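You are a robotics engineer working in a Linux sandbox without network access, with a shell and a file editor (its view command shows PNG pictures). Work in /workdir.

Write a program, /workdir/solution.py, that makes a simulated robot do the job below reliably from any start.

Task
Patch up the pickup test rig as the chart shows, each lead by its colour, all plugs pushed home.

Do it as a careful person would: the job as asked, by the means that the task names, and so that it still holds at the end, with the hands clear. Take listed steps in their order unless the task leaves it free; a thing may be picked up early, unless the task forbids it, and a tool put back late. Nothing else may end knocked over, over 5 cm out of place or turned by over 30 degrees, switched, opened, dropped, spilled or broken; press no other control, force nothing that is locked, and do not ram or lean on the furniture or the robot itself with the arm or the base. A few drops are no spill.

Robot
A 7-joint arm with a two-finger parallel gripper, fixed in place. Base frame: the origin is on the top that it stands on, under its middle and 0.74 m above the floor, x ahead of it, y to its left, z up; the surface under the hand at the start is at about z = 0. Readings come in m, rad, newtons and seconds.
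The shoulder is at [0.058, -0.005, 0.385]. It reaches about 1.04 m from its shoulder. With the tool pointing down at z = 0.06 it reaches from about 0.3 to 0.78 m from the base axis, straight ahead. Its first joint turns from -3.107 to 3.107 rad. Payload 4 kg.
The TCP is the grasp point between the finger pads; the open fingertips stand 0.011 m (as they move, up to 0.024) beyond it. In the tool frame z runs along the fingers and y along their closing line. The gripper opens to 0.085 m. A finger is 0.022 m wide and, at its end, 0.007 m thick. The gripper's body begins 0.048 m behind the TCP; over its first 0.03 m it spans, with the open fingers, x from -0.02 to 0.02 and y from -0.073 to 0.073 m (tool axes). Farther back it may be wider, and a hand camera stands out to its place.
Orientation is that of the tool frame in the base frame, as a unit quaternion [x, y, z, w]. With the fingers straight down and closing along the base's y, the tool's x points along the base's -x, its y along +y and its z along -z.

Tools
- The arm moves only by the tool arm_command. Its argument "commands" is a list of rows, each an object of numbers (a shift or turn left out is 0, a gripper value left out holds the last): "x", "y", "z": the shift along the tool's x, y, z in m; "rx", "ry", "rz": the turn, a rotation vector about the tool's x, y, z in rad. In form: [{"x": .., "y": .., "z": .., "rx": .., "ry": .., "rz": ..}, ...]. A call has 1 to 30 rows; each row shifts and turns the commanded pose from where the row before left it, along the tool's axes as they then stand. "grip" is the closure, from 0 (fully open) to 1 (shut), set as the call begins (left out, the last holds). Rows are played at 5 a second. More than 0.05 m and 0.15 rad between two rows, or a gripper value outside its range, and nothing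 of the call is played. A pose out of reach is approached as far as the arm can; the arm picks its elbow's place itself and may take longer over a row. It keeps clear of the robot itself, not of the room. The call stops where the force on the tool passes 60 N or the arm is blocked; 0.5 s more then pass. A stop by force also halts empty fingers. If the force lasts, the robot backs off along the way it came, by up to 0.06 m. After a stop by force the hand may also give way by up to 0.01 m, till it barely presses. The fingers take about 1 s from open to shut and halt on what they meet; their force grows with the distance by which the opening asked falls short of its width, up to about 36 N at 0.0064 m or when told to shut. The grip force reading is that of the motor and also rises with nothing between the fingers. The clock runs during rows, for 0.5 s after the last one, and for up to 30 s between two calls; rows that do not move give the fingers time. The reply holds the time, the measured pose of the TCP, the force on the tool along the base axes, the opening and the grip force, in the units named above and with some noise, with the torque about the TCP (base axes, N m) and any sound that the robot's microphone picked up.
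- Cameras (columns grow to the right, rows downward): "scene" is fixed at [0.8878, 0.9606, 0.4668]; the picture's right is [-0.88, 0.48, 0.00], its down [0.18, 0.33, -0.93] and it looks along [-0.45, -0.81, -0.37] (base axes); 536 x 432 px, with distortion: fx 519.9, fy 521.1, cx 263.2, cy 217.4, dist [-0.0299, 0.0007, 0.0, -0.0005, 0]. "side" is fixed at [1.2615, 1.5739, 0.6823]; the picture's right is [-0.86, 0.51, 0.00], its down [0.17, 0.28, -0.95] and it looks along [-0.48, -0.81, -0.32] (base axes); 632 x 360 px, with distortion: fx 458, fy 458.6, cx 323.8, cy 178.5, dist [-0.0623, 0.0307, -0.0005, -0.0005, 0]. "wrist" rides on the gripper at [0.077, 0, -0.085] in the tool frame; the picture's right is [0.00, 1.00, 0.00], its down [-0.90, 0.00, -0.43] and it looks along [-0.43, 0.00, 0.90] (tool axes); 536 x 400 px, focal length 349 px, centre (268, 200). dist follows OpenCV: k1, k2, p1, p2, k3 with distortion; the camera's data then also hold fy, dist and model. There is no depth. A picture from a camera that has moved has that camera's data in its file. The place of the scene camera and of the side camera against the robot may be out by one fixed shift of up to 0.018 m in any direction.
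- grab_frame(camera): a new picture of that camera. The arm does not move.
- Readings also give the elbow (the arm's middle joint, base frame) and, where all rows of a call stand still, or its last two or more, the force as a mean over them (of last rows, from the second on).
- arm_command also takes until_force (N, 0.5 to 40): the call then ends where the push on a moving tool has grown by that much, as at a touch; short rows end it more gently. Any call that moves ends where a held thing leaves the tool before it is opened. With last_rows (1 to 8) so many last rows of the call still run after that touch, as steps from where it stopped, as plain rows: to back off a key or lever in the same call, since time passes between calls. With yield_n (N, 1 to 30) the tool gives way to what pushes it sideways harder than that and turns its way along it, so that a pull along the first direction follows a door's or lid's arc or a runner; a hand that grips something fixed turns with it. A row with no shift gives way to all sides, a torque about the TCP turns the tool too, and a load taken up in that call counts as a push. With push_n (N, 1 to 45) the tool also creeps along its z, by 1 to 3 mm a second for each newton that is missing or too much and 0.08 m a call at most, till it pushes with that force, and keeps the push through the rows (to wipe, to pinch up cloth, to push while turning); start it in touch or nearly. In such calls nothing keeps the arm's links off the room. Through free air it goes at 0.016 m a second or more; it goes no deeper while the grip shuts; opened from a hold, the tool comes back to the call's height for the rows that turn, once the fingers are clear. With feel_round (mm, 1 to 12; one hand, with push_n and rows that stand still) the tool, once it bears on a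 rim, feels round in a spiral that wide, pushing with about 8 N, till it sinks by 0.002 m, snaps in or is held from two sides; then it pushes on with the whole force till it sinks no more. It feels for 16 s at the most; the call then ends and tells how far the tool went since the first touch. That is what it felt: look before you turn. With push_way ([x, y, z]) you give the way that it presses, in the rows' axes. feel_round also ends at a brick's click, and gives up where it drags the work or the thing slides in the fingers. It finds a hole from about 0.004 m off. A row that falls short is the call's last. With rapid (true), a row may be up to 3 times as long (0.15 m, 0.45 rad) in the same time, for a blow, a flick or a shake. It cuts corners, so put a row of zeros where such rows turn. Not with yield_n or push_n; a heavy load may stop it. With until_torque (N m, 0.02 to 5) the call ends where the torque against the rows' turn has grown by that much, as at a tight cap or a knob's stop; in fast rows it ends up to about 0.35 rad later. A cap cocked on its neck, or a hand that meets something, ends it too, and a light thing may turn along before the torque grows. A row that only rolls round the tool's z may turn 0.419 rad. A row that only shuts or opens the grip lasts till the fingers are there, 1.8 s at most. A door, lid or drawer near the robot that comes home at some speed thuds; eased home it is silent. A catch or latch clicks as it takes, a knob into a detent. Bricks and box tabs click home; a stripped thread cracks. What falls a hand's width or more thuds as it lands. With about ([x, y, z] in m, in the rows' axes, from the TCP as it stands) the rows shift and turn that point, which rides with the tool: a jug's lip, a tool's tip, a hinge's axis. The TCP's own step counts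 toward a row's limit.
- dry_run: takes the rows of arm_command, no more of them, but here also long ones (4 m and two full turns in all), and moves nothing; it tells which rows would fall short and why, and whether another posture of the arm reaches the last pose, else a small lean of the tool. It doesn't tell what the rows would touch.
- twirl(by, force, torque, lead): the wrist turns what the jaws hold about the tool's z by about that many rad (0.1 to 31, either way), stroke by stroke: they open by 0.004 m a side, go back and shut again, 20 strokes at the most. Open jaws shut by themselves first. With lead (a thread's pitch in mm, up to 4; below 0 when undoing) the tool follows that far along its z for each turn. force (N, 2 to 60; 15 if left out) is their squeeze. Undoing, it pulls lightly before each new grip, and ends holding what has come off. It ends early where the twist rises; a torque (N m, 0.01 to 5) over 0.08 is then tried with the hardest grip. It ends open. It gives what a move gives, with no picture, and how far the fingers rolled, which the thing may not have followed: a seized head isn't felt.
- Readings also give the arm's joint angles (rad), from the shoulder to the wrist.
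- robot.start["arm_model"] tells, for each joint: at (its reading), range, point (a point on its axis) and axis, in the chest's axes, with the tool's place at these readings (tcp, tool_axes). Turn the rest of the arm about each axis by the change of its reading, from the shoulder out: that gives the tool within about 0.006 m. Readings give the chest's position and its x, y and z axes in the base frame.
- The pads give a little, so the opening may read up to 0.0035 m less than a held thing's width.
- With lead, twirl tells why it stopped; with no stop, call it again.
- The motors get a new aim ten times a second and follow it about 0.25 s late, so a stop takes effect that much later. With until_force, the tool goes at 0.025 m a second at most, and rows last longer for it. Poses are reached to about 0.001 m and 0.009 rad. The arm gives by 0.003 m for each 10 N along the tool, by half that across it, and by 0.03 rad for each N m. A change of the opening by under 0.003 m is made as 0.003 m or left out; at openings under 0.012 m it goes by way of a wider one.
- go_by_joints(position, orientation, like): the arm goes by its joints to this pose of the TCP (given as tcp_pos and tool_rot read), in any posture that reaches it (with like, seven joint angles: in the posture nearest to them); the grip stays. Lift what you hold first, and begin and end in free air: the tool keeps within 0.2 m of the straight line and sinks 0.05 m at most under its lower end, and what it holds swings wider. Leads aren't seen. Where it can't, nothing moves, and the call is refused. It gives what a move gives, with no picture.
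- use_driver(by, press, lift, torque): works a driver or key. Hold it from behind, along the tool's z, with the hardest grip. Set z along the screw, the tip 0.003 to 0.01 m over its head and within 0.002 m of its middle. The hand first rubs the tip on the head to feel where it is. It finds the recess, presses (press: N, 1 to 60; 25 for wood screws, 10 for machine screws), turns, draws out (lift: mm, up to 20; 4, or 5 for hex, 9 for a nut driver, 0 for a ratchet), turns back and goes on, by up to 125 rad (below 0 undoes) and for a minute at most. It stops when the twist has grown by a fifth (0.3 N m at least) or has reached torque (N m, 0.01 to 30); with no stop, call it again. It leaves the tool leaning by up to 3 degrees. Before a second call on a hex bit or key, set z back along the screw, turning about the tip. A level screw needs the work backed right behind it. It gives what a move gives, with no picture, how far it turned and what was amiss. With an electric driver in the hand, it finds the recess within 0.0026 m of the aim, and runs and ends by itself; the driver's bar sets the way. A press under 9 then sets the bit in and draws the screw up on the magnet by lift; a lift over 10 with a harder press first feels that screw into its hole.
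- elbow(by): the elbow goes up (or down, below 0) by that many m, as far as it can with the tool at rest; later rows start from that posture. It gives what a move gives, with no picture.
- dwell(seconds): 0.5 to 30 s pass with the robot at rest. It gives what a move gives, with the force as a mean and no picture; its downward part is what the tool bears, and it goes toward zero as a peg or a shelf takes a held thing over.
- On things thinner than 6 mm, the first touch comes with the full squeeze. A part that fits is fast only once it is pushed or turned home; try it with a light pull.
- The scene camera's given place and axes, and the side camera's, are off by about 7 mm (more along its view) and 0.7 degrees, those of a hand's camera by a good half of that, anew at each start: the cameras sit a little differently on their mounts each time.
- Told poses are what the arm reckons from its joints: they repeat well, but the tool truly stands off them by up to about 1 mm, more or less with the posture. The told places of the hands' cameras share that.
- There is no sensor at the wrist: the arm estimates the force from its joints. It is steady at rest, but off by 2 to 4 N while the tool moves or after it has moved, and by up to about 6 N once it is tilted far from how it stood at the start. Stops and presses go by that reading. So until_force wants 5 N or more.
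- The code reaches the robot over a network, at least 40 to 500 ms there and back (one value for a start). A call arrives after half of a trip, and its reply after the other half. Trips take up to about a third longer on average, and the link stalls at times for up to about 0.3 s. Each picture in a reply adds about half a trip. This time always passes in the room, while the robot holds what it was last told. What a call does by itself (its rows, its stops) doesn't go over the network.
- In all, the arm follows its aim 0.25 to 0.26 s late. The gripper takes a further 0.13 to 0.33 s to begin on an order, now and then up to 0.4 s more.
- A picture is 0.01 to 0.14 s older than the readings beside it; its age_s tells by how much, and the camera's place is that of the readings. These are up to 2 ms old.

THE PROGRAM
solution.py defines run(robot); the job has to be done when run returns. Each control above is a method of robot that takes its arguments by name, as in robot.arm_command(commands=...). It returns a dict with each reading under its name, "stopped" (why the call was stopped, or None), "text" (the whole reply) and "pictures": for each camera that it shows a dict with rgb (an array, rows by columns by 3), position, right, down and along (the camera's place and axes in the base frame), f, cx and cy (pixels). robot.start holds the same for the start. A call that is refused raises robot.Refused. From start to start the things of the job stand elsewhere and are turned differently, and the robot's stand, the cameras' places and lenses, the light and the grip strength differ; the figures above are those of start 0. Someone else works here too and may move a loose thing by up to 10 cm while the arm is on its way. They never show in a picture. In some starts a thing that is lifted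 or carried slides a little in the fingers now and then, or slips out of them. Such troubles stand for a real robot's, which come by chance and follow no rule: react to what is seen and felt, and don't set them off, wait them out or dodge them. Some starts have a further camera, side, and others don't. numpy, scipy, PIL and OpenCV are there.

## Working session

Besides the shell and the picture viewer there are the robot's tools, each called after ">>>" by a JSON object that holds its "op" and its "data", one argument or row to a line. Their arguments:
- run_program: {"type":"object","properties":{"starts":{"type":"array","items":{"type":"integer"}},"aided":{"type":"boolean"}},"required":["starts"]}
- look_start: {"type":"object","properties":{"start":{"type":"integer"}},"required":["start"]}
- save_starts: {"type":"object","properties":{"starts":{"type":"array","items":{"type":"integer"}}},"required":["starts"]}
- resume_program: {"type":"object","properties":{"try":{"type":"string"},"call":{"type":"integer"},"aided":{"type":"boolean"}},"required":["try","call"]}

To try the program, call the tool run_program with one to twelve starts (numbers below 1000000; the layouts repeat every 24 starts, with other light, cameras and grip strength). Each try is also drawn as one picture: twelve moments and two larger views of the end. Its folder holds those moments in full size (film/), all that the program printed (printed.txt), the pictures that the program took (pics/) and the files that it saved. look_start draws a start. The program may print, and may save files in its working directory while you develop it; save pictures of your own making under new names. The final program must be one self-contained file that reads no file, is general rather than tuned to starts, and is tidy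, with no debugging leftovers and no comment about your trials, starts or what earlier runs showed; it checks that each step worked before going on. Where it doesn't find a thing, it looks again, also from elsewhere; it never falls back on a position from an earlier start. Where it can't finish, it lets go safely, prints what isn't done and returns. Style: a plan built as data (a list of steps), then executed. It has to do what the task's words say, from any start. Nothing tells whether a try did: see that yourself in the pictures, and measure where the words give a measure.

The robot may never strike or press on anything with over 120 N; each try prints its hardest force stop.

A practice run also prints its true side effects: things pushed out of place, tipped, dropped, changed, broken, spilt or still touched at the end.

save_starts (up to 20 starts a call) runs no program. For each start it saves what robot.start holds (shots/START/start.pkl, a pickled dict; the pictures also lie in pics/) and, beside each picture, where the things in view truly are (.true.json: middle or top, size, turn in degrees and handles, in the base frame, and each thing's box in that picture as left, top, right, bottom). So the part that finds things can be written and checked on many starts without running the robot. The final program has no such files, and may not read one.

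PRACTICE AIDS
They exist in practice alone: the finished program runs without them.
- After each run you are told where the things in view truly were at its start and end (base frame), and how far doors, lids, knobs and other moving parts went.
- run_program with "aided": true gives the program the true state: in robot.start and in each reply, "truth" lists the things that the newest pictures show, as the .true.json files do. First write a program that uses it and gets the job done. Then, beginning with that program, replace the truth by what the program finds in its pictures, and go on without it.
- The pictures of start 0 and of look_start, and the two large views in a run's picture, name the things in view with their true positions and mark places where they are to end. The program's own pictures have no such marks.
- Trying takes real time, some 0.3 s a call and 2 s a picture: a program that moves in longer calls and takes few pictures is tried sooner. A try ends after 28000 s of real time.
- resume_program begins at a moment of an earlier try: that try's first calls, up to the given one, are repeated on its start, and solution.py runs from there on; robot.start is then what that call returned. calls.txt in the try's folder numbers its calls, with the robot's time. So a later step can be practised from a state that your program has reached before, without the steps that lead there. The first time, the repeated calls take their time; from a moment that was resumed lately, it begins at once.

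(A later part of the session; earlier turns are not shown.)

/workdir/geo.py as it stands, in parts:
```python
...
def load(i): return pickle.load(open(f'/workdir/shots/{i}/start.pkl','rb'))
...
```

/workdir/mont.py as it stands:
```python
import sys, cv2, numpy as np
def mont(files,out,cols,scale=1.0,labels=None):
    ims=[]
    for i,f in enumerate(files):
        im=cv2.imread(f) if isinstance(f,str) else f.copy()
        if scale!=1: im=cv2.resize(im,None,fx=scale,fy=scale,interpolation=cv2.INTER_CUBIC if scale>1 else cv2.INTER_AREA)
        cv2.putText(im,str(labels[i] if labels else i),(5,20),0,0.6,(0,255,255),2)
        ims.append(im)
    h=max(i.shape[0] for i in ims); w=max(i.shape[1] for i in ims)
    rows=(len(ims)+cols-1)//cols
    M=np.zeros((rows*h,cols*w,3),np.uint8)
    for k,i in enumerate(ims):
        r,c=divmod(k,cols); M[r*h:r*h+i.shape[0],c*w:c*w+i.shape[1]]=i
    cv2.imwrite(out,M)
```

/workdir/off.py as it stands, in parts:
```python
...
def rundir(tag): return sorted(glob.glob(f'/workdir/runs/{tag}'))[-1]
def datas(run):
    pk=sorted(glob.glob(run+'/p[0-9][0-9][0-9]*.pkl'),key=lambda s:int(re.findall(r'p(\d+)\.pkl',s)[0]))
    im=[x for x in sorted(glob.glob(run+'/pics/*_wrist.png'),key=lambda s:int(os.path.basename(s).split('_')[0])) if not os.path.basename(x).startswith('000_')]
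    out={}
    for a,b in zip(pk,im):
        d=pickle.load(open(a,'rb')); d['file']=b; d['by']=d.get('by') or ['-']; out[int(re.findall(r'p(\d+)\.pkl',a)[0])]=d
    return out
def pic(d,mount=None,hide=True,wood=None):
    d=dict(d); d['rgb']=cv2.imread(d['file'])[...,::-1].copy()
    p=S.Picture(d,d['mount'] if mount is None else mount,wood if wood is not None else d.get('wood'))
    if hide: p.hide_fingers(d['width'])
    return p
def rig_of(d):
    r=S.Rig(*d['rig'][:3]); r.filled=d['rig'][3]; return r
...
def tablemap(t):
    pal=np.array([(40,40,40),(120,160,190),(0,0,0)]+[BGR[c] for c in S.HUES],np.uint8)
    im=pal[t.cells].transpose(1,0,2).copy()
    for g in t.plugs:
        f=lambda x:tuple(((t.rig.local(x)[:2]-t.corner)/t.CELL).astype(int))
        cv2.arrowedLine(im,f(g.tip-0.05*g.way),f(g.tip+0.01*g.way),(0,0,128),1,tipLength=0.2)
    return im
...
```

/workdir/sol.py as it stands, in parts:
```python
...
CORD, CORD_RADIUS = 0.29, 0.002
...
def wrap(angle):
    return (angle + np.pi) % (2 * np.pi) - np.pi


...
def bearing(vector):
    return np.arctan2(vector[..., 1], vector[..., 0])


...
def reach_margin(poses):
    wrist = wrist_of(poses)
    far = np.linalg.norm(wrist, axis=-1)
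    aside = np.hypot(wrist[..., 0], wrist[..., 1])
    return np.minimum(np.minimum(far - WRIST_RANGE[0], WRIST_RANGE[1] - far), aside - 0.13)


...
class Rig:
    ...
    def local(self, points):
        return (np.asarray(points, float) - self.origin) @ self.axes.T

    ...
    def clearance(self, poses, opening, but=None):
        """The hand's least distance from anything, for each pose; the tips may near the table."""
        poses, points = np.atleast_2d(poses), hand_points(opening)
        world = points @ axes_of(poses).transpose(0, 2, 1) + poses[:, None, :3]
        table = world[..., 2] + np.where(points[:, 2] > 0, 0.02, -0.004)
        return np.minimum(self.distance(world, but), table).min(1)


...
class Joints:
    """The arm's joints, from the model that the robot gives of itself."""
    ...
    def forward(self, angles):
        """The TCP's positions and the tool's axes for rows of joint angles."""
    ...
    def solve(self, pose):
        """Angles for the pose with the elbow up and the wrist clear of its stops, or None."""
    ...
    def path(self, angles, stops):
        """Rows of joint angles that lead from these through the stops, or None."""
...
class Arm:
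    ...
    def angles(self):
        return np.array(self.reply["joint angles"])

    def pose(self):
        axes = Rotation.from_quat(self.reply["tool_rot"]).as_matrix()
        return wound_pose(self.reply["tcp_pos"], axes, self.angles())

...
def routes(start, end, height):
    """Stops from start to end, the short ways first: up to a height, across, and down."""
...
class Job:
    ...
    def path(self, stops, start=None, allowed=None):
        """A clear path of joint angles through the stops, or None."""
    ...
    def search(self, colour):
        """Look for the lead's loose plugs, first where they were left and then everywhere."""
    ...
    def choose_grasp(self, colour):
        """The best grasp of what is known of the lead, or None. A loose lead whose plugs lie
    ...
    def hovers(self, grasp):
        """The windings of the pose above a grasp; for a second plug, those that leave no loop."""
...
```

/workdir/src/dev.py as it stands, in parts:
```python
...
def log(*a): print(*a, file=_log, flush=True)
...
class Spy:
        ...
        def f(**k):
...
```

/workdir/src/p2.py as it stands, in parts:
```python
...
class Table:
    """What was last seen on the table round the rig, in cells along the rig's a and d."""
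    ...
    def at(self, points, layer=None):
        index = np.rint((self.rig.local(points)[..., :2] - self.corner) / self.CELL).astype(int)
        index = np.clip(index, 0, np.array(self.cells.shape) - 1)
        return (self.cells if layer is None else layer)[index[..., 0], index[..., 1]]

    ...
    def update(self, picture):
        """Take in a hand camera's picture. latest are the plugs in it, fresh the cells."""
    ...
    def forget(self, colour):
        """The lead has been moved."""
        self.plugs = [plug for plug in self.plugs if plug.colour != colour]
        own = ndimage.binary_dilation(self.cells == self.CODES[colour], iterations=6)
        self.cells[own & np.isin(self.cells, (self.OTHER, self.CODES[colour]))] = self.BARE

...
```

```bash
cd /workdir && cat > t10.py <<'E'
from off import *
J=S.Joints(pickle.load(open('shots/1/start.pkl','rb')))
def chain(q):
    q=np.atleast_2d(q); out=[]
    for j in (1,3,5):
        p=np.tile(J.points[j],(len(q),1))
        for k in reversed(range(j)):
            T=S.Rotation.from_rotvec(np.outer(q[:,k]-J.at[k],J.axes[k])); p=T.apply(p-J.points[k])+J.points[k]
        out.append(p)
    out.append(J.forward(q)[0]); return np.stack(out,1)
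ref=[];acc=[]
for run in sorted(glob.glob('runs/014_*')):
    q=None
    for l in open(run+'/log.txt'):
        m=re.search(r'n=(\d+) .*q=(\[.*?\])',l)
        if m:
            q1=np.array(eval(m.group(2)))
            if m.group(1)=='0' and q is not None: acc.append((q,q1))
            q=q1
        m=re.search(r'REFUSED go_by_joints (.*?) \[(.*?)\] \[(.*?)\]',l)
        if m: ref.append((run[-2:],m.group(1)[:25],q,np.array(m.group(3).split(),float)))
print(len(acc),len(ref)); seen=set()
def pole(q):
    c=chain(q)[0]; pts=[np.linspace(a,b,20) for a,b in zip(c,c[1:])]
    return [np.linalg.norm(p[:,:2]-S.POLE,axis=1).min().round(3) for p in pts[1:]],c[1].round(2)
for r,why,q,g in ref:
    key=(r,tuple(np.round(g,1)))
    if key in seen: continue
    seen.add(key); print(r,q.tolist(),g.tolist(),*pole(g))
A=[(pole(g)[0][0],g.tolist(),pole(g)[1]) for q,g in acc if g[0]>0.9]
A.sort(key=lambda x:x[0])
for a in A[:60:4]: print(a)
E
python3 t10.py
```

```text
2625 173
25 [1.2, 0.7, -0.1, 0.8, 0.0, 1.6, 0.8] [1.13, 0.23, -0.73, 1.68, 0.16, 1.29, 1.25] [np.float64(0.126), np.float64(0.218)] [0.11 0.08 0.8 ]
25 [1.2, 0.7, -0.0, 0.6, 0.0, 1.8, 0.8] [1.14, 0.2, -0.71, 1.57, 0.14, 1.41, 1.28] [np.float64(0.121), np.float64(0.219)] [0.1  0.07 0.8 ]
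25 [1.1, 0.3, -0.6, 1.5, 0.2, 1.4, 1.2] [1.12, 0.24, -0.66, 1.53, 0.15, 1.43, 1.24] [np.float64(0.142), np.float64(0.246)] [0.11 0.08 0.79]
25 [1.2, 0.3, -0.7, 1.4, 0.2, 1.5, 1.4] [1.14, 0.3, -0.68, 1.47, 0.19, 1.44, 1.36] [np.float64(0.152), np.float64(0.266)] [0.12 0.11 0.79]
25 [1.4, 1.1, 0.1, 1.0, -0.1, 1.0, -2.6] [2.08, 1.02, 0.56, 1.46, -0.64, 0.85, -2.54] [np.float64(0.172), np.float64(0.389)] [-0.11  0.32  0.6 ]
25 [1.2, -0.1, -0.0, 1.8, -0.0, 1.4, -1.2] [1.5, -0.0, -0.0, 1.75, 0.0, 1.39, 0.06] [np.float64(0.128), np.float64(0.205)] [ 0.07 -0.    0.81]
25 [1.2, -0.1, -0.0, 1.8, -0.0, 1.4, -1.2] [1.54, 0.72, 0.09, 2.2, 0.15, 0.22, -1.65] [np.float64(0.178), np.float64(0.241)] [0.07 0.28 0.7 ]
27 [1.7, -0.2, 0.4, 1.8, 0.3, 1.4, 1.8] [1.12, 0.29, -0.16, 1.54, 0.05, 1.32, 1.07] [np.float64(0.179), np.float64(0.349)] [0.12 0.11 0.79]
28 [-2.0, -0.3, -0.8, 1.7, -0.2, 1.6, -0.3] [-0.98, -0.16, -0.75, 1.59, -0.14, 1.64, 0.35] [np.float64(0.121), np.float64(0.41)] [0.01 0.06 0.8 ]
28 [-2.0, -0.3, -0.8, 1.7, -0.2, 1.6, -0.3] [-1.26, -0.39, -0.57, 1.79, -0.19, 1.66, -0.21] [np.float64(0.059), np.float64(0.361)] [0.   0.15 0.77]
28 [-0.5, 0.7, 0.2, 2.4, -0.4, 0.2, 0.0] [0.52, 0.62, 0.41, 2.5, -0.76, 0.21, -2.56] [np.float64(0.334), np.float64(0.365)] [0.28 0.12 0.73]
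28 [-1.0, 0.7, -0.0, 2.5, 0.1, 0.1, 0.6] [-0.31, 0.65, 0.08, 2.49, 0.03, 0.21, -1.33] [np.float64(0.428), np.float64(0.374)] [ 0.3  -0.08  0.72]
28 [-0.3, 0.4, 0.2, 2.4, -0.2, 0.4, -2.5] [-0.76, -0.18, -0.77, 2.35, -0.16, 0.93, -3.04] [np.float64(0.117), np.float64(0.325)] [-0.    0.05  0.8 ]
28 [-0.3, 0.0, 0.1, 2.1, -0.0, 1.1, -2.7] [-0.58, -0.25, -0.57, 2.25, -0.15, 1.1, -3.04] [np.float64(0.104), np.float64(0.325)] [-0.03  0.05  0.79]
28 [-0.5, -0.1, -0.1, 1.8, -0.0, 1.4, -2.7] [-0.47, -0.33, -0.41, 1.98, -0.13, 1.47, -3.04] [np.float64(0.098), np.float64(0.323)] [-0.07  0.06  0.78]
30 [0.2, -0.0, 0.0, 1.6, 0.0, 1.5, -1.1] [1.16, 0.18, -0.68, 1.43, 0.11, 1.57, 1.31] [np.float64(0.118), np.float64(0.219)] [0.09 0.06 0.8 ]
31 [-2.1, -0.3, -0.7, 2.1, -0.2, 1.2, -0.6] [-1.29, -0.28, -0.61, 2.14, -0.11, 1.21, -1.26] [np.float64(0.086), np.float64(0.381)] [0.02 0.11 0.79]
32 [1.3, 0.6, -0.0, 1.0, 0.0, 1.5, -0.5] [1.18, 0.15, -0.53, 1.74, 0.08, 1.27, 1.41] [np.float64(0.123), np.float64(0.214)] [0.09 0.05 0.8 ]
32 [1.3, 0.9, -0.0, 0.5, 0.0, 1.7, 0.4] [1.27, 0.12, -0.51, 1.77, 0.06, 1.27, 1.35] [np.float64(0.104), np.float64(0.189)] [0.08 0.04 0.8 ]
32 [1.3, 0.8, -0.0, 0.5, 0.0, 1.7, 0.4] [1.46, 0.08, -0.28, 1.67, 0.02, 1.39, 1.39] [np.float64(0.098), np.float64(0.191)] [0.07 0.03 0.8 ]
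32 [1.1, 0.2, -0.7, 1.7, 0.1, 1.3, 0.5] [1.38, 0.9, -0.0, 0.48, -0.0, 1.65, 1.76] [np.float64(0.248), np.float64(0.527)] [0.13 0.32 0.65]
32 [0.2, -0.0, -0.0, 1.6, 0.0, 1.6, -1.3] [1.16, 0.18, -0.68, 1.43, 0.11, 1.57, 1.31] [np.float64(0.118), np.float64(0.219)] [0.09 0.06 0.8 ]
33 [-0.4, 0.1, -0.3, 1.7, -0.2, 1.1, 1.6] [-1.22, -0.13, -0.51, 1.93, -0.24, 1.22, 2.26] [np.float64(0.136), np.float64(0.44)] [0.03 0.05 0.8 ]
33 [0.2, -0.2, 0.3, 2.1, -0.0, 1.2, 1.6] [-0.9, -0.28, -0.2, 2.12, -0.15, 1.25, 2.27] [np.float64(0.076), np.float64(0.375)] [-0.02  0.09  0.79]
33 [-0.4, 0.1, -0.2, 1.6, -0.2, 1.3, 1.6] [-1.2, -0.16, -0.45, 1.77, -0.23, 1.42, 2.25] [np.float64(0.125), np.float64(0.438)] [0.03 0.06 0.8 ]
33 [0.2, -0.2, 0.3, 1.9, -0.0, 1.4, 1.5] [-0.88, -0.32, -0.17, 1.95, -0.14, 1.45, 2.25] [np.float64(0.061), np.float64(0.37)] [-0.03  0.1   0.78]
33 [-1.9, -0.5, -0.5, 2.3, 0.0, 1.1, -1.0] [-1.08, -0.13, -0.33, 2.12, 0.02, 1.0, -1.06] [np.float64(0.136), np.float64(0.421)] [0.03 0.05 0.8 ]
33 [-1.9, -0.5, -0.5, 2.3, 0.0, 1.1, -1.0] [-0.84, -0.32, -0.17, 2.33, 0.1, 1.1, -1.45] [np.float64(0.063), np.float64(0.34)] [-0.03  0.1   0.78]
33 [-1.9, -0.5, -0.5, 2.3, 0.0, 1.1, -1.0] [-1.08, -0.18, -0.33, 2.05, 0.02, 1.12, -1.06] [np.float64(0.116), np.float64(0.414)] [0.02 0.07 0.8 ]
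33 [-1.9, -0.5, -0.5, 2.3, 0.0, 1.1, -1.0] [-0.84, -0.35, -0.17, 2.27, 0.1, 1.18, -1.45] [np.float64(0.052), np.float64(0.339)] [-0.04  0.1   0.78]
33 [-1.8, -0.5, -0.4, 2.1, 0.0, 1.3, -0.9] [-1.09, -0.23, -0.28, 1.83, 0.02, 1.39, -1.0] [np.float64(0.096), np.float64(0.41)] [0.01 0.08 0.79]
33 [-1.8, -0.5, -0.4, 2.1, 0.0, 1.3, -0.9] [-0.86, -0.41, -0.15, 2.05, 0.09, 1.46, -1.38] [np.float64(0.031), np.float64(0.335)] [-0.05  0.12  0.77]
33 [-1.8, -0.5, -0.4, 2.1, 0.0, 1.3, -0.9] [-1.0, -0.16, -0.27, 1.99, 0.03, 1.16, -1.09] [np.float64(0.124), np.float64(0.425)] [0.02 0.05 0.8 ]
33 [-1.8, -0.5, -0.4, 2.1, 0.0, 1.3, -0.9] [-1.0, -0.21, -0.27, 1.93, 0.03, 1.28, -1.09] [np.float64(0.103), np.float64(0.412)] [0.01 0.07 0.8 ]
33 [-1.8, -0.5, -0.4, 2.1, 0.0, 1.3, -0.9] [-1.0, -0.23, -0.27, 1.85, 0.03, 1.38, -1.09] [np.float64(0.095), np.float64(0.407)] [0.   0.08 0.79]
33 [-1.8, -0.5, -0.4, 2.1, 0.0, 1.3, -0.9] [-0.85, -0.42, -0.19, 2.06, 0.09, 1.47, -1.43] [np.float64(0.029), np.float64(0.33)] [-0.06  0.13  0.77]
33 [-1.8, -0.5, -0.4, 2.1, 0.0, 1.3, -0.9] [-0.94, -0.16, -0.27, 1.99, 0.03, 1.16, -1.15] [np.float64(0.124), np.float64(0.423)] [0.01 0.05 0.8 ]
33 [-1.8, -0.5, -0.4, 2.1, 0.0, 1.3, -0.9] [-0.94, -0.22, -0.27, 1.93, 0.03, 1.28, -1.15] [np.float64(0.099), np.float64(0.407)] [0.   0.07 0.8 ]
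33 [-1.8, -0.5, -0.4, 2.1, 0.0, 1.3, -0.9] [-0.94, -0.24, -0.27, 1.85, 0.03, 1.38, -1.15] [np.float64(0.091), np.float64(0.402)] [-0.    0.08  0.79]
33 [-1.8, -0.5, -0.4, 2.1, 0.0, 1.3, -0.9] [-1.08, -0.2, -0.27, 2.07, 0.03, 1.12, -1.0] [np.float64(0.108), np.float64(0.407)] [0.01 0.07 0.8 ]
33 [-1.8, -0.5, -0.4, 2.1, 0.0, 1.3, -0.9] [-1.08, -0.23, -0.27, 2.06, 0.03, 1.16, -1.0] [np.float64(0.096), np.float64(0.399)] [0.01 0.08 0.79]
33 [-1.8, -0.5, -0.4, 2.1, 0.0, 1.3, -0.9] [-1.08, -0.27, -0.27, 2.01, 0.03, 1.26, -1.0] [np.float64(0.08), np.float64(0.389)] [0.   0.1  0.79]
33 [-1.8, -0.5, -0.4, 2.1, 0.0, 1.3, -0.9] [-0.85, -0.43, -0.11, 2.11, 0.12, 1.41, -1.37] [np.float64(0.027), np.float64(0.327)] [-0.06  0.13  0.77]
33 [-1.8, -0.5, -0.4, 2.1, 0.0, 1.3, -0.9] [-1.08, -0.3, -0.27, 1.93, 0.03, 1.36, -1.0] [np.float64(0.069), np.float64(0.382)] [-0.    0.11  0.79]
33 [-1.8, -0.5, -0.4, 2.1, 0.0, 1.3, -0.9] [-0.85, -0.43, -0.12, 2.06, 0.12, 1.47, -1.36] [np.float64(0.027), np.float64(0.328)] [-0.06  0.13  0.77]
33 [-1.8, -0.5, -0.4, 2.1, 0.0, 1.3, -0.9] [-1.01, -0.21, -0.27, 2.1, 0.03, 1.11, -1.07] [np.float64(0.103), np.float64(0.4)] [0.01 0.07 0.8 ]
33 [-1.8, -0.5, -0.4, 2.1, 0.0, 1.3, -0.9] [-1.01, -0.24, -0.27, 2.08, 0.03, 1.15, -1.07] [np.float64(0.091), np.float64(0.392)] [0.   0.08 0.79]
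33 [-1.8, -0.5, -0.4, 2.1, 0.0, 1.3, -0.9] [-1.01, -0.29, -0.27, 2.03, 0.03, 1.25, -1.07] [np.float64(0.071), np.float64(0.38)] [-0.01  0.1   0.79]
33 [-1.8, -0.5, -0.4, 2.1, 0.0, 1.3, -0.9] [-1.01, -0.31, -0.27, 1.94, 0.03, 1.36, -1.07] [np.float64(0.063), np.float64(0.376)] [-0.01  0.11  0.79]
33 [-1.8, -0.5, -0.4, 2.1, 0.0, 1.3, -0.9] [-0.87, -0.46, -0.17, 2.08, 0.1, 1.48, -1.38] [np.float64(0.018), np.float64(0.316)] [-0.07  0.14  0.76]
33 [1.5, 0.7, 0.1, 1.4, 0.0, 1.2, 1.5] [2.27, 0.56, 0.12, 1.88, -0.16, 0.95, 2.2] [np.float64(0.032), np.float64(0.163)] [-0.08  0.18  0.74]
33 [1.5, 0.7, 0.1, 1.4, 0.0, 1.2, 1.5] [2.25, 0.48, 0.09, 1.84, -0.11, 1.05, 2.13] [np.float64(0.003), np.float64(0.165)] [-0.06  0.16  0.76]
33 [1.5, 0.6, 0.1, 1.2, 0.0, 1.5, 1.5] [2.27, 0.32, 0.11, 1.65, -0.07, 1.39, 2.08] [np.float64(0.001), np.float64(0.164)] [-0.02  0.11  0.78]
33 [1.5, 0.6, 0.1, 0.9, 0.0, 1.8, 1.5] [2.24, 0.26, 0.08, 1.38, -0.06, 1.71, 2.05] [np.float64(0.005), np.float64(0.166)] [-0.    0.09  0.79]
33 [1.5, 0.6, 0.1, 0.9, 0.0, 1.8, 1.5] [2.26, 0.48, 0.02, 1.59, -0.04, 1.29, 2.2] [np.float64(0.005), np.float64(0.212)] [-0.06  0.15  0.76]
33 [1.5, 0.6, 0.1, 0.9, 0.0, 1.8, 1.5] [2.26, 0.42, 0.02, 1.55, -0.04, 1.39, 2.19] [np.float64(0.007), np.float64(0.203)] [-0.05  0.14  0.77]
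33 [1.5, 0.6, 0.1, 0.9, 0.0, 1.8, 1.5] [2.26, 0.33, 0.03, 1.47, -0.04, 1.56, 2.18] [np.float64(0.009), np.float64(0.184)] [-0.02  0.11  0.78]
33 [1.5, 0.6, 0.1, 0.9, 0.0, 1.8, 1.5] [2.26, 0.51, 0.29, 1.57, -0.25, 1.33, 2.23] [np.float64(0.015), np.float64(0.219)] [-0.07  0.16  0.75]
33 [1.5, 0.6, 0.1, 0.9, 0.0, 1.8, 1.5] [2.26, 0.44, 0.28, 1.54, -0.18, 1.41, 2.15] [np.float64(0.003), np.float64(0.209)] [-0.05  0.14  0.76]
33 [1.5, 0.6, 0.1, 0.9, 0.0, 1.8, 1.5] [2.26, 0.35, 0.26, 1.46, -0.11, 1.54, 2.06] [np.float64(0.007), np.float64(0.2)] [-0.03  0.12  0.78]
33 [1.5, 0.6, 0.1, 0.9, 0.0, 1.8, 1.5] [2.22, 0.3, 0.2, 1.34, -0.09, 1.7, 2.0] [np.float64(0.015), np.float64(0.189)] [-0.01  0.1   0.79]
33 [1.5, 0.6, 0.1, 0.9, 0.0, 1.8, 1.5] [2.24, 0.53, 0.09, 1.49, -0.05, 1.35, 2.28] [np.float64(0.02), np.float64(0.234)] [-0.07  0.17  0.75]
33 [1.5, 0.6, 0.1, 0.9, 0.0, 1.8, 1.5] [2.26, 0.47, 0.12, 1.46, -0.04, 1.44, 2.28] [np.float64(0.005), np.float64(0.224)] [-0.06  0.15  0.76]
33 [1.5, 0.6, 0.1, 0.9, 0.0, 1.8, 1.5] [2.26, 0.4, 0.11, 1.38, -0.03, 1.58, 2.26] [np.float64(0.004), np.float64(0.213)] [-0.04  0.13  0.77]
33 [-1.8, -0.5, -0.4, 2.1, 0.0, 1.3, -0.9] [-0.86, -0.44, -0.12, 2.06, 0.12, 1.47, -1.35] [np.float64(0.023), np.float64(0.324)] [-0.06  0.13  0.77]
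33 [-1.8, -0.5, -0.4, 2.1, 0.0, 1.3, -0.9] [-1.02, -0.31, -0.27, 1.95, 0.03, 1.36, -1.07] [np.float64(0.063), np.float64(0.376)] [-0.01  0.11  0.79]
33 [1.5, 0.6, 0.1, 0.9, 0.0, 1.8, 1.5] [2.26, 0.35, 0.27, 1.45, -0.11, 1.55, 2.06] [np.float64(0.008), np.float64(0.201)] [-0.03  0.12  0.78]
33 [-1.8, -0.5, -0.4, 2.1, 0.0, 1.3, -0.9] [-0.94, -0.16, -0.27, 2.0, 0.03, 1.16, -1.14] [np.float64(0.124), np.float64(0.423)] [0.01 0.05 0.8 ]
33 [-1.8, -0.5, -0.4, 2.1, 0.0, 1.3, -0.9] [-0.94, -0.22, -0.27, 1.93, 0.03, 1.28, -1.14] [np.float64(0.099), np.float64(0.407)] [0.   0.07 0.8 ]
33 [-1.8, -0.5, -0.4, 2.1, 0.0, 1.3, -0.9] [-0.94, -0.24, -0.27, 1.85, 0.03, 1.38, -1.14] [np.float64(0.091), np.float64(0.402)] [-0.    0.08  0.79]
33 [-1.8, -0.5, -0.4, 2.1, 0.0, 1.3, -0.9] [-1.08, -0.27, -0.27, 2.01, 0.03, 1.25, -1.0] [np.float64(0.08), np.float64(0.389)] [0.   0.1  0.79]
(np.float64(0.107), [1.2, 0.3, -0.8, 2.1, 0.3, 0.9, 0.6], array([0.11, 0.11, 0.79]))
(np.float64(0.121), [1.7, 0.6, -0.1, 1.2, 0.0, 1.3, -3.0], array([0.03, 0.24, 0.73]))
(np.float64(0.125), [1.8, 0.7, -0.0, 1.3, 0.0, 1.1, -3.0], array([0.  , 0.27, 0.71]))
(np.float64(0.127), [1.1, 0.2, -0.7, 1.7, 0.2, 1.3, 1.3], array([0.1 , 0.07, 0.8 ]))
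(np.float64(0.14), [1.1, 0.2, -0.6, 1.7, 0.1, 1.3, 1.4], array([0.1 , 0.07, 0.8 ]))
(np.float64(0.144), [1.1, 0.3, -0.8, 1.6, 0.2, 1.3, 1.2], array([0.12, 0.1 , 0.79]))
(np.float64(0.147), [1.3, 0.1, -0.1, 1.8, 0.0, 1.3, 0.3], array([0.08, 0.04, 0.8 ]))
(np.float64(0.15), [1.2, 0.4, -0.7, 2.0, 0.6, 0.9, 1.7], array([0.12, 0.15, 0.77]))
(np.float64(0.152), [1.3, 0.5, -1.0, 1.4, 0.4, 1.5, -0.5], array([0.12, 0.19, 0.76]))
(np.float64(0.154), [1.2, 0.4, -0.7, 1.9, 0.6, 1.1, 1.0], array([0.12, 0.15, 0.77]))
(np.float64(0.155), [1.1, 0.3, -0.7, 1.6, 0.2, 1.3, 1.3], array([0.12, 0.1 , 0.79]))
(np.float64(0.156), [1.2, 0.3, -0.5, 1.5, 0.2, 1.3, 1.0], array([0.11, 0.11, 0.79]))
(np.float64(0.159), [1.2, 0.1, -0.1, 2.1, 0.0, 1.0, -1.4], array([0.08, 0.04, 0.8 ]))
(np.float64(0.16), [1.2, 0.4, -0.7, 1.7, 0.3, 1.1, 1.2], array([0.12, 0.15, 0.77]))
(np.float64(0.16), [1.5, 0.6, 0.1, 0.9, 0.0, 1.8, 1.5], array([0.08, 0.24, 0.73]))
```

View /workdir/runs/014_start25/film.png

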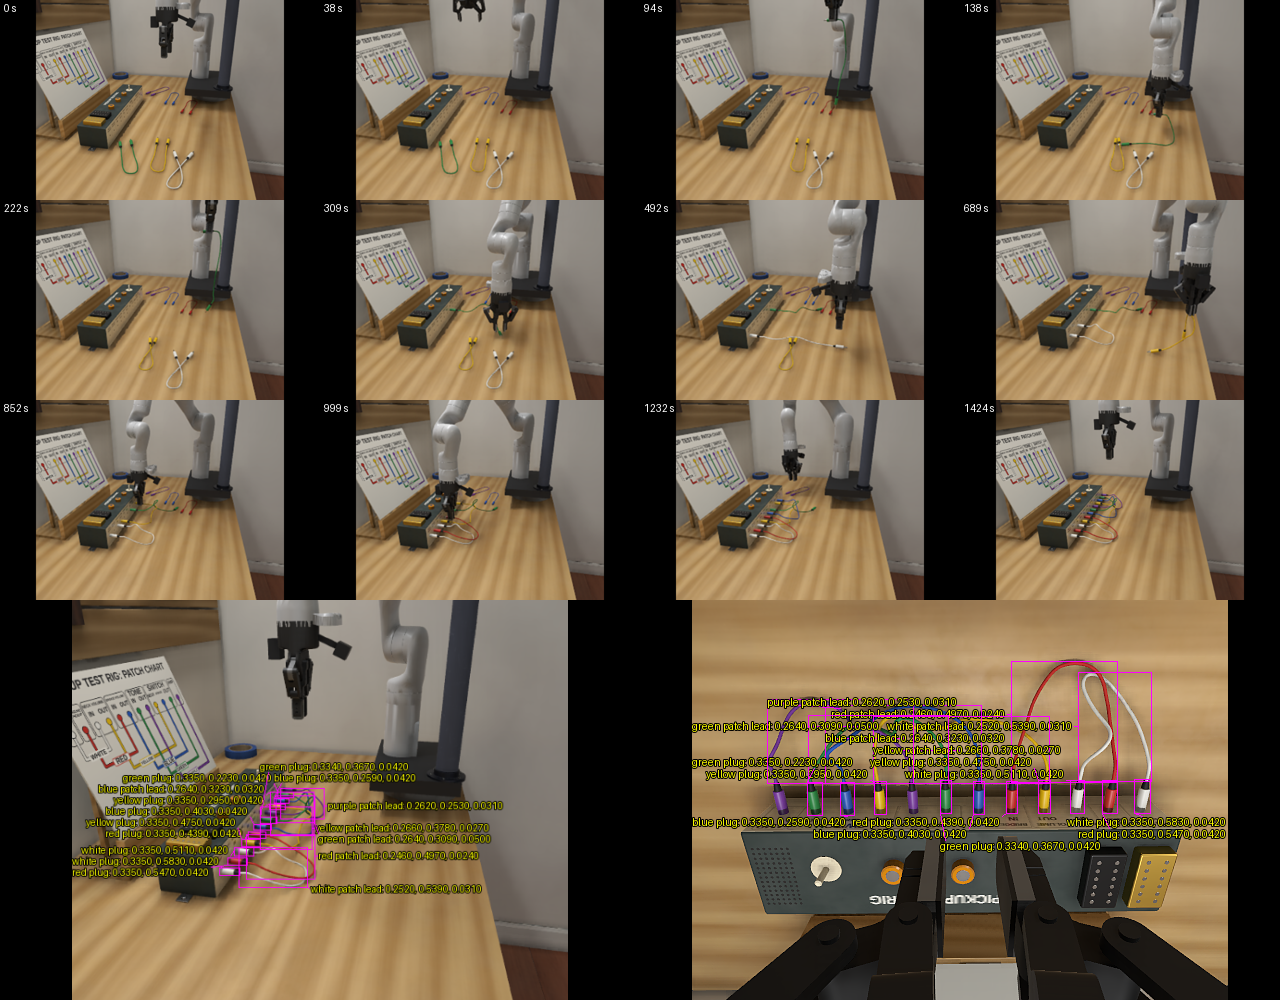

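```bash
cd /workdir && sed -n '3,5p;30,34p' runs/014_start25/calls.txt | cut -c1-330; python3 - <<'E'
import pickle,numpy as np
np.set_printoptions(precision=3,suppress=True)
s=pickle.load(open('shots/1/start.pkl','rb')); m=s['arm_model']; print(np.array(m['point'])); print(np.array(m['axis'])); print(m['at'],s['elbow'],np.array(m['range']).T)
E
```

```text
3 8.2 s grab_frame
4 10.4 s go_by_joints
5 10.6 s grab_frame
30 78.7 s grab_frame
31 81.4 s go_by_joints
32 83.8 s go_by_joints
33 85.7 s go_by_joints
34 88.9 s go_by_joints
[[ 0.06   0.    -0.128]
 [ 0.065 -0.001  0.   ]
 [ 0.083  0.053  0.203]
 [ 0.088  0.109  0.406]
 [ 0.111  0.308  0.349]
 [ 0.126  0.409  0.32 ]
 [ 0.126  0.409  0.152]]
[[ 0.     0.     1.   ]
 [-0.98   0.201  0.   ]
 [-0.054 -0.262 -0.964]
 [-0.988  0.152  0.014]
 [-0.143 -0.951  0.274]
 [-0.989  0.148 -0.   ]
 [-0.    -0.     1.   ]]
[1.36869, 0.27018, -0.05114, 1.5783, 0.01431, 1.29329, 1.7202] [0.0881, 0.109, 0.7901] [[-3.054 -2.199 -3.054  0.035 -3.054 -2.042 -3.054]
 [ 3.054  2.199  3.054  2.531  3.054  2.042  3.054]]
```

```bash
cd /workdir && cat > t10.py <<'E'
from off import *
J=S.Joints(pickle.load(open('shots/1/start.pkl','rb')))
def chain(q):
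    q=np.atleast_2d(q); out=[]
    for j in (1,3,5):
        p=np.tile(J.points[j],(len(q),1))
        for k in reversed(range(j)):
            T=S.Rotation.from_rotvec(np.outer(q[:,k]-J.at[k],J.axes[k])); p=T.apply(p-J.points[k])+J.points[k]
        out.append(p)
    out.append(J.forward(q)[0]); return np.stack(out,1)
ref=[];acc=[];seen=set()
for run in sorted(glob.glob('runs/01[34]_*')):
    q=None
    for l in open(run+'/log.txt'):
        m=re.search(r'n=(\d+) .*q=(\[.*?\])',l)
        if m:
            q1=np.array(eval(m.group(2)))
            if m.group(1)=='0' and q is not None: acc.append((q,q1))
            q=q1
        m=re.search(r'REFUSED go_by_joints (.*?) \[(.*?)\] \[(.*?)\]',l)
        if m:
            g=np.array(m.group(3).split(),float); key=(run,tuple(np.round(g,1)))
            if key not in seen: seen.add(key); ref.append((q,g))
def pts(pairs):
    out=[]
    for a,b in pairs:
        c=chain(np.linspace(a,b,6)); t=np.linspace(0,1,6)[:,None,None]
        out.append(np.concatenate([(c[:,1]*(1-t)+c[:,2]*t),(c[:,2]*(1-t)+c[:,3]*t)],0)[...,:2])
    return np.array(out) # n, 12 pts, 6 times, 2
A,R=pts(acc),pts(ref)
best=[]
for x in np.arange(-0.12,0.03,0.01):
    for y in np.arange(0.08,0.24,0.01):
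        da=np.linalg.norm(A-[x,y],axis=-1).min((1,2)); dr=np.linalg.norm(R-[x,y],axis=-1).min((1,2))
        for th in np.arange(0.06,0.2,0.01): best.append(((da<th).sum()*0.5+(dr>th).sum(),round(x,2),round(y,2),round(th,2),int((da<th).sum()),int((dr>th).sum())))
best.sort(); print(len(A),len(R),[tuple(map(float,b)) for b in best[:5]])
P=S.POLE
da=np.linalg.norm(A-P,axis=-1).min((1,2)); dr=np.linalg.norm(R-P,axis=-1).min((1,2))
print(np.histogram(da,np.arange(0,0.25,0.02))[0]); print(np.histogram(dr,np.arange(0,0.25,0.02))[0])
for i in np.flatnonzero(dr>0.125): print(ref[i][0].tolist(),ref[i][1].tolist(),dr[i].round(3))
E
python3 t10.py
```

```text
2882 72 [(17.5, -0.01, 0.12, 0.09, 15.0, 10.0), (19.5, -0.02, 0.13, 0.1, 21.0, 9.0), (19.5, -0.0, 0.12, 0.08, 15.0, 12.0), (20.0, -0.05, 0.15, 0.12, 18.0, 11.0), (20.5, -0.12, 0.14, 0.15, 1.0, 20.0)]
[  0   0   0   0   3  15  30  97 349 412 150 391]
[15  7  4 14 11  7  7  4  1  0  0  0]
[1.2, 0.7, -0.1, 0.8, 0.0, 1.6, 0.8] [1.13, 0.23, -0.73, 1.68, 0.16, 1.29, 1.25] 0.126
[1.1, 0.3, -0.6, 1.5, 0.2, 1.4, 1.2] [1.12, 0.24, -0.66, 1.53, 0.15, 1.43, 1.24] 0.142
[1.2, 0.3, -0.7, 1.4, 0.2, 1.5, 1.4] [1.14, 0.3, -0.68, 1.47, 0.19, 1.44, 1.36] 0.143
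[1.4, 1.1, 0.1, 1.0, -0.1, 1.0, -2.6] [2.08, 1.02, 0.56, 1.46, -0.64, 0.85, -2.54] 0.172
[1.2, -0.1, -0.0, 1.8, -0.0, 1.4, -1.2] [1.5, -0.0, -0.0, 1.75, 0.0, 1.39, 0.06] 0.13
[1.2, -0.1, -0.0, 1.8, -0.0, 1.4, -1.2] [1.54, 0.72, 0.09, 2.2, 0.15, 0.22, -1.65] 0.147
[1.7, -0.2, 0.4, 1.8, 0.3, 1.4, 1.8] [1.12, 0.29, -0.16, 1.54, 0.05, 1.32, 1.07] 0.156
[-0.5, 0.7, 0.2, 2.4, -0.4, 0.2, 0.0] [0.52, 0.62, 0.41, 2.5, -0.76, 0.21, -2.56] 0.334
[-1.0, 0.7, -0.0, 2.5, 0.1, 0.1, 0.6] [-0.31, 0.65, 0.08, 2.49, 0.03, 0.21, -1.33] 0.374
[1.1, 0.2, -0.7, 1.7, 0.1, 1.3, 0.5] [1.38, 0.9, -0.0, 0.48, -0.0, 1.65, 1.76] 0.127
[-0.4, 0.1, -0.3, 1.7, -0.2, 1.1, 1.6] [-1.22, -0.13, -0.51, 1.93, -0.24, 1.22, 2.26] 0.136
```

```bash
cd /workdir && cat >> off.py <<'E'
class Fake:
    class Refused(Exception): pass
    def __init__(s,start): s.start=start; s.J=S.Joints(start); s.calls=[]
    def reply(s,q,w=0.026):
        (p,),(ax,)=s.J.forward(np.array([q],float))
        return {'joint angles':list(q),'tcp_pos':p.tolist(),'tool_rot':S.Rotation.from_matrix(ax).as_quat().tolist(),'gripper_width':w,'stopped':None}
    def go_by_joints(s,position,like,orientation): s.calls.append(like); s.last=s.reply(like); return s.last
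    def arm_command(s,**k): return s.last
def job_at(tag,call,first=0):
    run=rundir(tag); D=datas(run); f=Fake(pickle.load(open('/workdir/shots/1/start.pkl','rb'))); j=S.Job(f)
    ks=[k for k in D if k<=call]; last=D[ks[-1]]; j.rig=rig_of(last); j.mount=last['mount']; j.table=S.Table(j.rig)
    j.wiring={'white':[0,2],'red':[1,4],'yellow':[3,8],'blue':[5,9],'green':[6,10],'purple':[7,11]}
    for k in ks:
        d=D[k]
        if k>=first and d['by'][0] in('scan','close_in','put_down','measure_rig'):
            j.rig.filled=d['rig'][3]; j.table.update(pic(d,mount=j.mount))
        if d['by'][0]=='take': j.table.forget(d['held'][0])
    j.rig.filled=dict(last['rig'][3])
    for l in open(run+'/log.txt'):
        m=re.search(r'#(\d+) t=.*w=(\S+) q=(\[.*?\])',l)
        if m and int(m.group(1))<=call: q=eval(m.group(3)); w=float(m.group(2))
    f.last=j.arm.reply=f.reply(q,w); j.arm.aim=j.arm.pose(); j.arm.opening=w
    return j
def gfmt(j,x): return "G(%s at %s yaw %.2f tilt %.2f lean %s op %.3f hold %.2f cost %.2f)" % (x.plug.colour, j.rig.local(x.plug.middle).round(3), S.wrap(S.bearing(x.plug.way) - j.rig.yaw), np.arctan2(x.way[2], abs(x.way[0])), np.round(x.pose[4:], 2), x.opening, x.hold, x.cost) + ("" if x.direct else " INDIRECT") + (" CORD" if x.plug.radius < 0.004 else "") if x else 'None'
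E
grep -n -B3 "plug_in (purple, 1)" runs/014_start27/log.txt | head -5 | cut -c1-150
cat > t11.py <<'E'
from off import *
import sys
j=job_at('014_start27',int(sys.argv[1])); g=j.choose_grasp('purple'); print(gfmt(j,g),g.pose,j.arm.aim)
for h in j.hovers(g):
    q=j.arm.joints.solve(h); print(h,q,S.reach_margin(h),j.rig.clearance(h,0.026))
    for stops in S.routes(j.arm.aim,h,S.TRAVEL):
        p=j.arm.joints.path(j.arm.angles(),stops)
        if p is None: print('  no ik',[j.arm.joints.solve(s) is not None for s in stops]); continue
        poses=j.arm.joints.poses(p); c=j.rig.clearance(poses,0.026); print('  ',c.min().round(3),c.argmin(),len(c),j.rig.local(poses[c.argmin(),:3]),poses[:,2].min().round(3))
cv2.imwrite('tmp/m.png',tablemap(j.table))
E
python3 t11.py 255
```

```text
449-    #276 t=666 n=6 adz=[0.1549, 0.0211, 0.1199] F=[-1.7, -1.1, 1.6] w=0.0196 q=[0.4, 0.6, 0.0, 2.3, 0.1, 0.3, 1.9]  
450-    #277 picture ['push_home', 'plug_in']
451-  = seat_of (_, _, 10, green) 0.0001
452:> plug_in (purple, 1)
--
G(purple at [ 0.321 -0.085  0.006] yaw 1.65 tilt 0.35 lean [ 0.27 -0.23] op 0.026 hold 0.39 cost 2.41) [ 0.2713 -0.1267  0.0263  0.8654  0.2665 -0.2269] [ 0.4382  0.1758  0.1362 -0.7843  0.1033  0.0901]
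[ 0.258  -0.1424  0.0827 -5.4178  0.2665 -0.2269] [-1.3801  0.8439 -0.4465  2.4708 -0.0008  0.0014 -1.2242] 9.675763069566523e-05 [0.0114]
   -0.072 22 39 [ 0.2385 -0.1118  0.106 ] 0.083
   -0.021 16 42 [ 0.1392 -0.0326  0.1245] 0.083
   -0.061 26 44 [ 0.2485 -0.1123  0.166 ] 0.083
   -0.018 34 48 [ 0.2751 -0.0719  0.169 ] 0.083
   -0.007 32 49 [ 0.2978 -0.1063  0.2512] 0.083
   0.001 36 52 [ 0.2942 -0.0781  0.249 ] 0.083
   -0.004 45 54 [ 0.3918 -0.1     0.2308] 0.083
   -0.004 50 59 [ 0.3918 -0.1     0.2308] 0.083
   -0.031 58 65 [ 0.4054 -0.1372  0.2112] 0.083
   -0.031 79 86 [ 0.4054 -0.1372  0.2112] 0.083
```

```bash
cd /workdir && cat > takes.py <<'E'
import sys,re,glob
# one line a take: grasp and what followed
for tag in sys.argv[2:]:
  for run in sorted(glob.glob('/workdir/runs/'+tag)):
    L=open(run+'/log.txt').read().split('\n'); n=0; cur=None; out=[]
    for l in L:
        m=re.search(r'#(\d+)',l)
        if m: n=int(m.group(1))
        s=l.strip()
        if s.startswith('> take (') or s.startswith('> unplug'):
            m=re.search(r'G\((\w+) at \[(.*?), (.*?), .*?\] yaw (\S+) tilt (\S+) lean \[(.*?)\] op (\S+) hold (\S+) cost (\S+) tip.*?\]\)(.*)\)',s)
            cur=['%d %s'%(n,m.group(1)[:3])+' (%.2f,%.2f) y%s t%s h%s c%s%s'%(float(m.group(2)),float(m.group(3)),m.group(4)[:-1],m.group(5),m.group(8),m.group(9),m.group(10).replace('INDIRECT','IND')) if m else '%d %s'%(n,s)]; out.append(cur)
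        elif cur is not None:
            if s.startswith('> put_down'): cur.append('down')
            elif s.startswith('> push_home'): cur.append('push')
            elif s.startswith('= pin_at'): cur.append('pin')
            elif s.startswith('= seat_of') and 'seat' not in ' '.join(cur): cur.append('seat '+s.split()[-1])
            elif s.startswith('!') and not s.startswith('! plug_in'): cur.append('!'+s[2:].replace('the arm was stopped: ','').replace('the ','')[:38])
    for c in out:
        ok=len(c)==4 and c[1:3]==['pin','push']
        if sys.argv[1]=='all' or not ok: print(run[-2:],' | '.join(c)[:210])
E
python3 takes.py bad 014_start25 014_start30 014_start31 014_start32 014_start36; python3 takes.py bad 014_start28 | head -12
```

```text
25 25 gre (-0.18,0.07) y-1.0 t0.09 h0.73 c0.13 | !lay_towards_socket no clear way leads  | down
25 53 gre (-0.03,0.25) y-0.3 t0.00 h0.84 c-0.03 | !lay_towards_socket no clear way leads  | down
25 82 gre (-0.16,0.19) y0.3 t0.00 h0.84 c-0.03 | !lay_towards_socket no clear way leads  | down
25 110 gre (-0.04,0.29) y0.0 t0.00 h0.84 c-0.03 | !lay_towards_socket no clear way leads  | down
25 165 gre (-0.08,0.23) y1.9 t0.00 h0.84 c-0.03 | !insert plug has turned too far in fing | down
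25 186 gre (0.02,0.23) y2.8 t0.00 h0.84 c-0.03 | pin | push | seat 0.0007 | !close_in arm was blocked; commanded po | !let_go hand did not get to where it wa
25 271 yel (-0.15,0.13) y-1.3 t0.00 h0.70 c1.01 | !take something lies in fingers' way
25 288 yel (-0.14,0.15) y-1.5 t0.00 h0.70 c1.19 | !take something lies in fingers' way
25 296 yel (-0.14,0.15) y-1.6 t0.00 h0.70 c2.19 | !take something lies in fingers' way
25 320 yel (-0.25,0.17) y1.9 t-0.00 h0.60 c1.60 IND CORD | down
25 420 red (0.11,0.26) y1.4 t0.00 h1.00 c1.00 IND | down
25 463 red (-0.10,0.30) y-2.6 t0.00 h0.84 c-0.03 | pin | pin | pin | push | seat 0.0004
25 492 blu (0.21,0.13) y1.5 t-0.09 h0.67 c0.83 | !lay_towards_socket no clear way leads  | down
30 127 blu (0.23,0.06) y1.1 t0.00 h0.70 c2.32 | !take something lies in fingers' way
30 191 blu (0.29,0.09) y-2.1 t0.17 h0.23 c2.20 IND CORD | down
30 357 pur (0.32,-0.01) y2.2 t0.00 h0.84 c-0.03 | !lay_towards_socket no clear way leads  | down
31 35 blu (0.16,0.10) y1.6 t0.00 h0.84 c-0.03 | pin | pin | pin | push | seat 0.0008
31 101 yel (-0.15,0.08) y-1.2 t0.62 h0.33 c2.19 IND | down
31 228 whi (-0.17,0.15) y-1.6 t0.44 h0.20 c2.37 IND | down
31 307 red (0.18,0.18) y1.6 t0.00 h0.70 c1.35 | !take something lies in fingers' way
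31 320 red (0.26,0.21) y-1.7 t-0.00 h0.60 c1.60 IND CORD | down
31 338 red (0.38,0.08) y2.0 t0.00 h0.70 c0.54 | !take something lies in fingers' way
31 346 red (0.38,0.08) y2.0 t0.00 h0.70 c1.54 | !take something lies in fingers' way
31 359 red (0.37,0.07) y1.3 t0.09 h0.87 c2.57 | !take something lies in fingers' way
31 367 red (0.45,0.09) y-2.0 t0.00 h0.60 c1.60 IND CORD | down
31 395 red (0.38,0.29) y0.8 t0.00 h0.70 c2.48 | !take something lies in fingers' way
31 412 red (0.37,0.31) y1.6 t0.00 h0.70 c2.48 | !take something lies in fingers' way
31 441 red (0.44,0.34) y-2.1 t-0.00 h0.60 c1.60 IND CORD | down
31 511 pur (0.31,-0.04) y1.7 t0.00 h0.84 c-0.03 | pin | pin | pin | push | seat 0.0009
32 180 gre (-0.26,0.09) y-1.4 t0.00 h0.84 c-0.03 | !lay_towards_socket no clear way leads  | down
32 286 whi (-0.19,0.31) y-2.8 t0.00 h0.84 c-0.03 | !take plug is not seen between fingers | down
32 303 whi (-0.18,0.29) y-2.8 t0.00 h0.84 c-0.03 | !take plug is not seen between fingers | down
32 319 whi (-0.18,0.29) y-2.8 t0.00 h0.84 c-0.03 | !take plug is not seen between fingers | down
32 336 whi (-0.18,0.29) y-2.8 t0.00 h0.84 c-0.03 | !take plug is not seen between fingers | down
32 354 pur (0.31,-0.05) y2.0 t0.00 h0.84 c0.22 | !lay_towards_socket no clear way leads  | down
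32 380 pur (0.07,0.21) y-1.7 t0.00 h0.70 c0.42 | pin | pin | pin | push | seat 0.0010
32 416 pur (0.08,0.32) y-2.9 t0.00 h0.84 c-0.03 | pin | push | seat 0.0003 | push
32 455 whi (-0.18,0.29) y-2.8 t0.00 h0.84 c-0.03 | !take plug is not seen between fingers | down
32 526 > unplug (11) | !hang held thing left tool; commanded p | seat -0.0002
36 163 whi (-0.12,0.09) y-1.2 t0.00 h0.84 c-0.03 | !take plug is not seen between fingers | down
36 278 pur (0.24,0.13) y1.6 t0.00 h1.00 c1.10 IND | down
28 180 red (0.17,0.07) y1.7 t0.00 h0.84 c0.85 | !lay_towards_socket no clear way leads  | down
```

```bash
cd /workdir && cat > v1.py <<'E'
from off import *
import sys
# v1.py tag:key[,key..] ... -> montage; 'b' prefix = last picture before that call
ims=[];lb=[]
scale=float(os.environ.get('SC',0.7)); cols=int(os.environ.get('C',4)); box=eval(os.environ.get('BOX','(0,400,0,536)'))
for a in sys.argv[1:]:
    tag,keys=a.split(':'); D=datas(rundir(tag if '_' in tag else '*_start'+tag))
    for k in keys.split(','):
        k=max(x for x in D if x<=int(k[1:])) if k[0]=='b' else min(x for x in D if x>=int(k))
        ims.append(cv2.imread(D[k]['file'])[box[0]:box[1],box[2]:box[3]]); lb.append(f'{tag[-3:]}:{k}{D[k]["by"][0][:2]}')
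mont(ims,'tmp/m.png',cols,scale,lb)
E
python3 v1.py 25:b271,b288,b296 30:b127 31:b307,b338,b346,b359,b395,b412; grep -A12 -m1 "> take (G(red at .0.38" runs/014_start31/log.txt | cut -c1-200;  grep -h -B1 "! take something" runs/014_start*/log.txt | grep touch_down | awk '{print $NF}' | tr '\n' ' '
```

```text
 > take (G(red at [0.3825, 0.0804, 0.0055] yaw 2.01 tilt 0.00 lean [ 0. -0.] op 0.026 hold 0.70 cost 0.54 tip [-0.037   0.      0.0185]))
    #339 t=850 n=5 adz=[0.3914, 0.076, 0.0374] F=[-1.4, -1.0, 0.7] w=0.0260 q=[-1.2, 1.0, 0.0, 1.5, -0.0, 0.6, 0.1]  
    #340 t=852 n=13 adz=[0.3921, 0.0752, 0.0346] F=[-1.3, -1.6, 2.7] w=0.0260 q=[-1.2, 1.0, 0.0, 1.5, -0.0, 0.6, 0.1] stopped in row 8: the force on the tool changed by as much as was asked; the comma
    #341 t=854 n=10 adz=[0.3909, 0.0758, 0.034] F=[0.1, -2.1, 3.4] w=0.0260 q=[-1.2, 1.0, 0.0, 1.5, -0.0, 0.6, 0.1] stopped in row 5: the force on the tool changed by as much as was asked; the command
  = touch_down ([0.2714, -0.5075, 0.024, -4.2637, 0.0, -0.0]) 0.0100
 ! take something lies in the fingers' way
! plug_in something lies in the fingers' way
> recover ()
 > let_go ()
    #342 t=855 n=1 adz=[0.391, 0.0758, 0.034] F=[0.0, -2.1, 3.2] w=0.0260 q=[-1.2, 1.0, 0.0, 1.5, -0.0, 0.6, 0.1]  
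    #343 t=857 n=6 adz=[0.3906, 0.0766, 0.094] F=[-1.6, -1.8, -0.5] w=0.0260 q=[-1.2, 0.9, 0.0, 1.5, -0.0, 0.7, 0.1]  
> plug_in (red, 1)
 > close_in (red)
0.0108 0.0137 0.0137 0.0106 0.0106 0.0100 0.0103 0.0107 0.0108 0.0106 0.0071 
```

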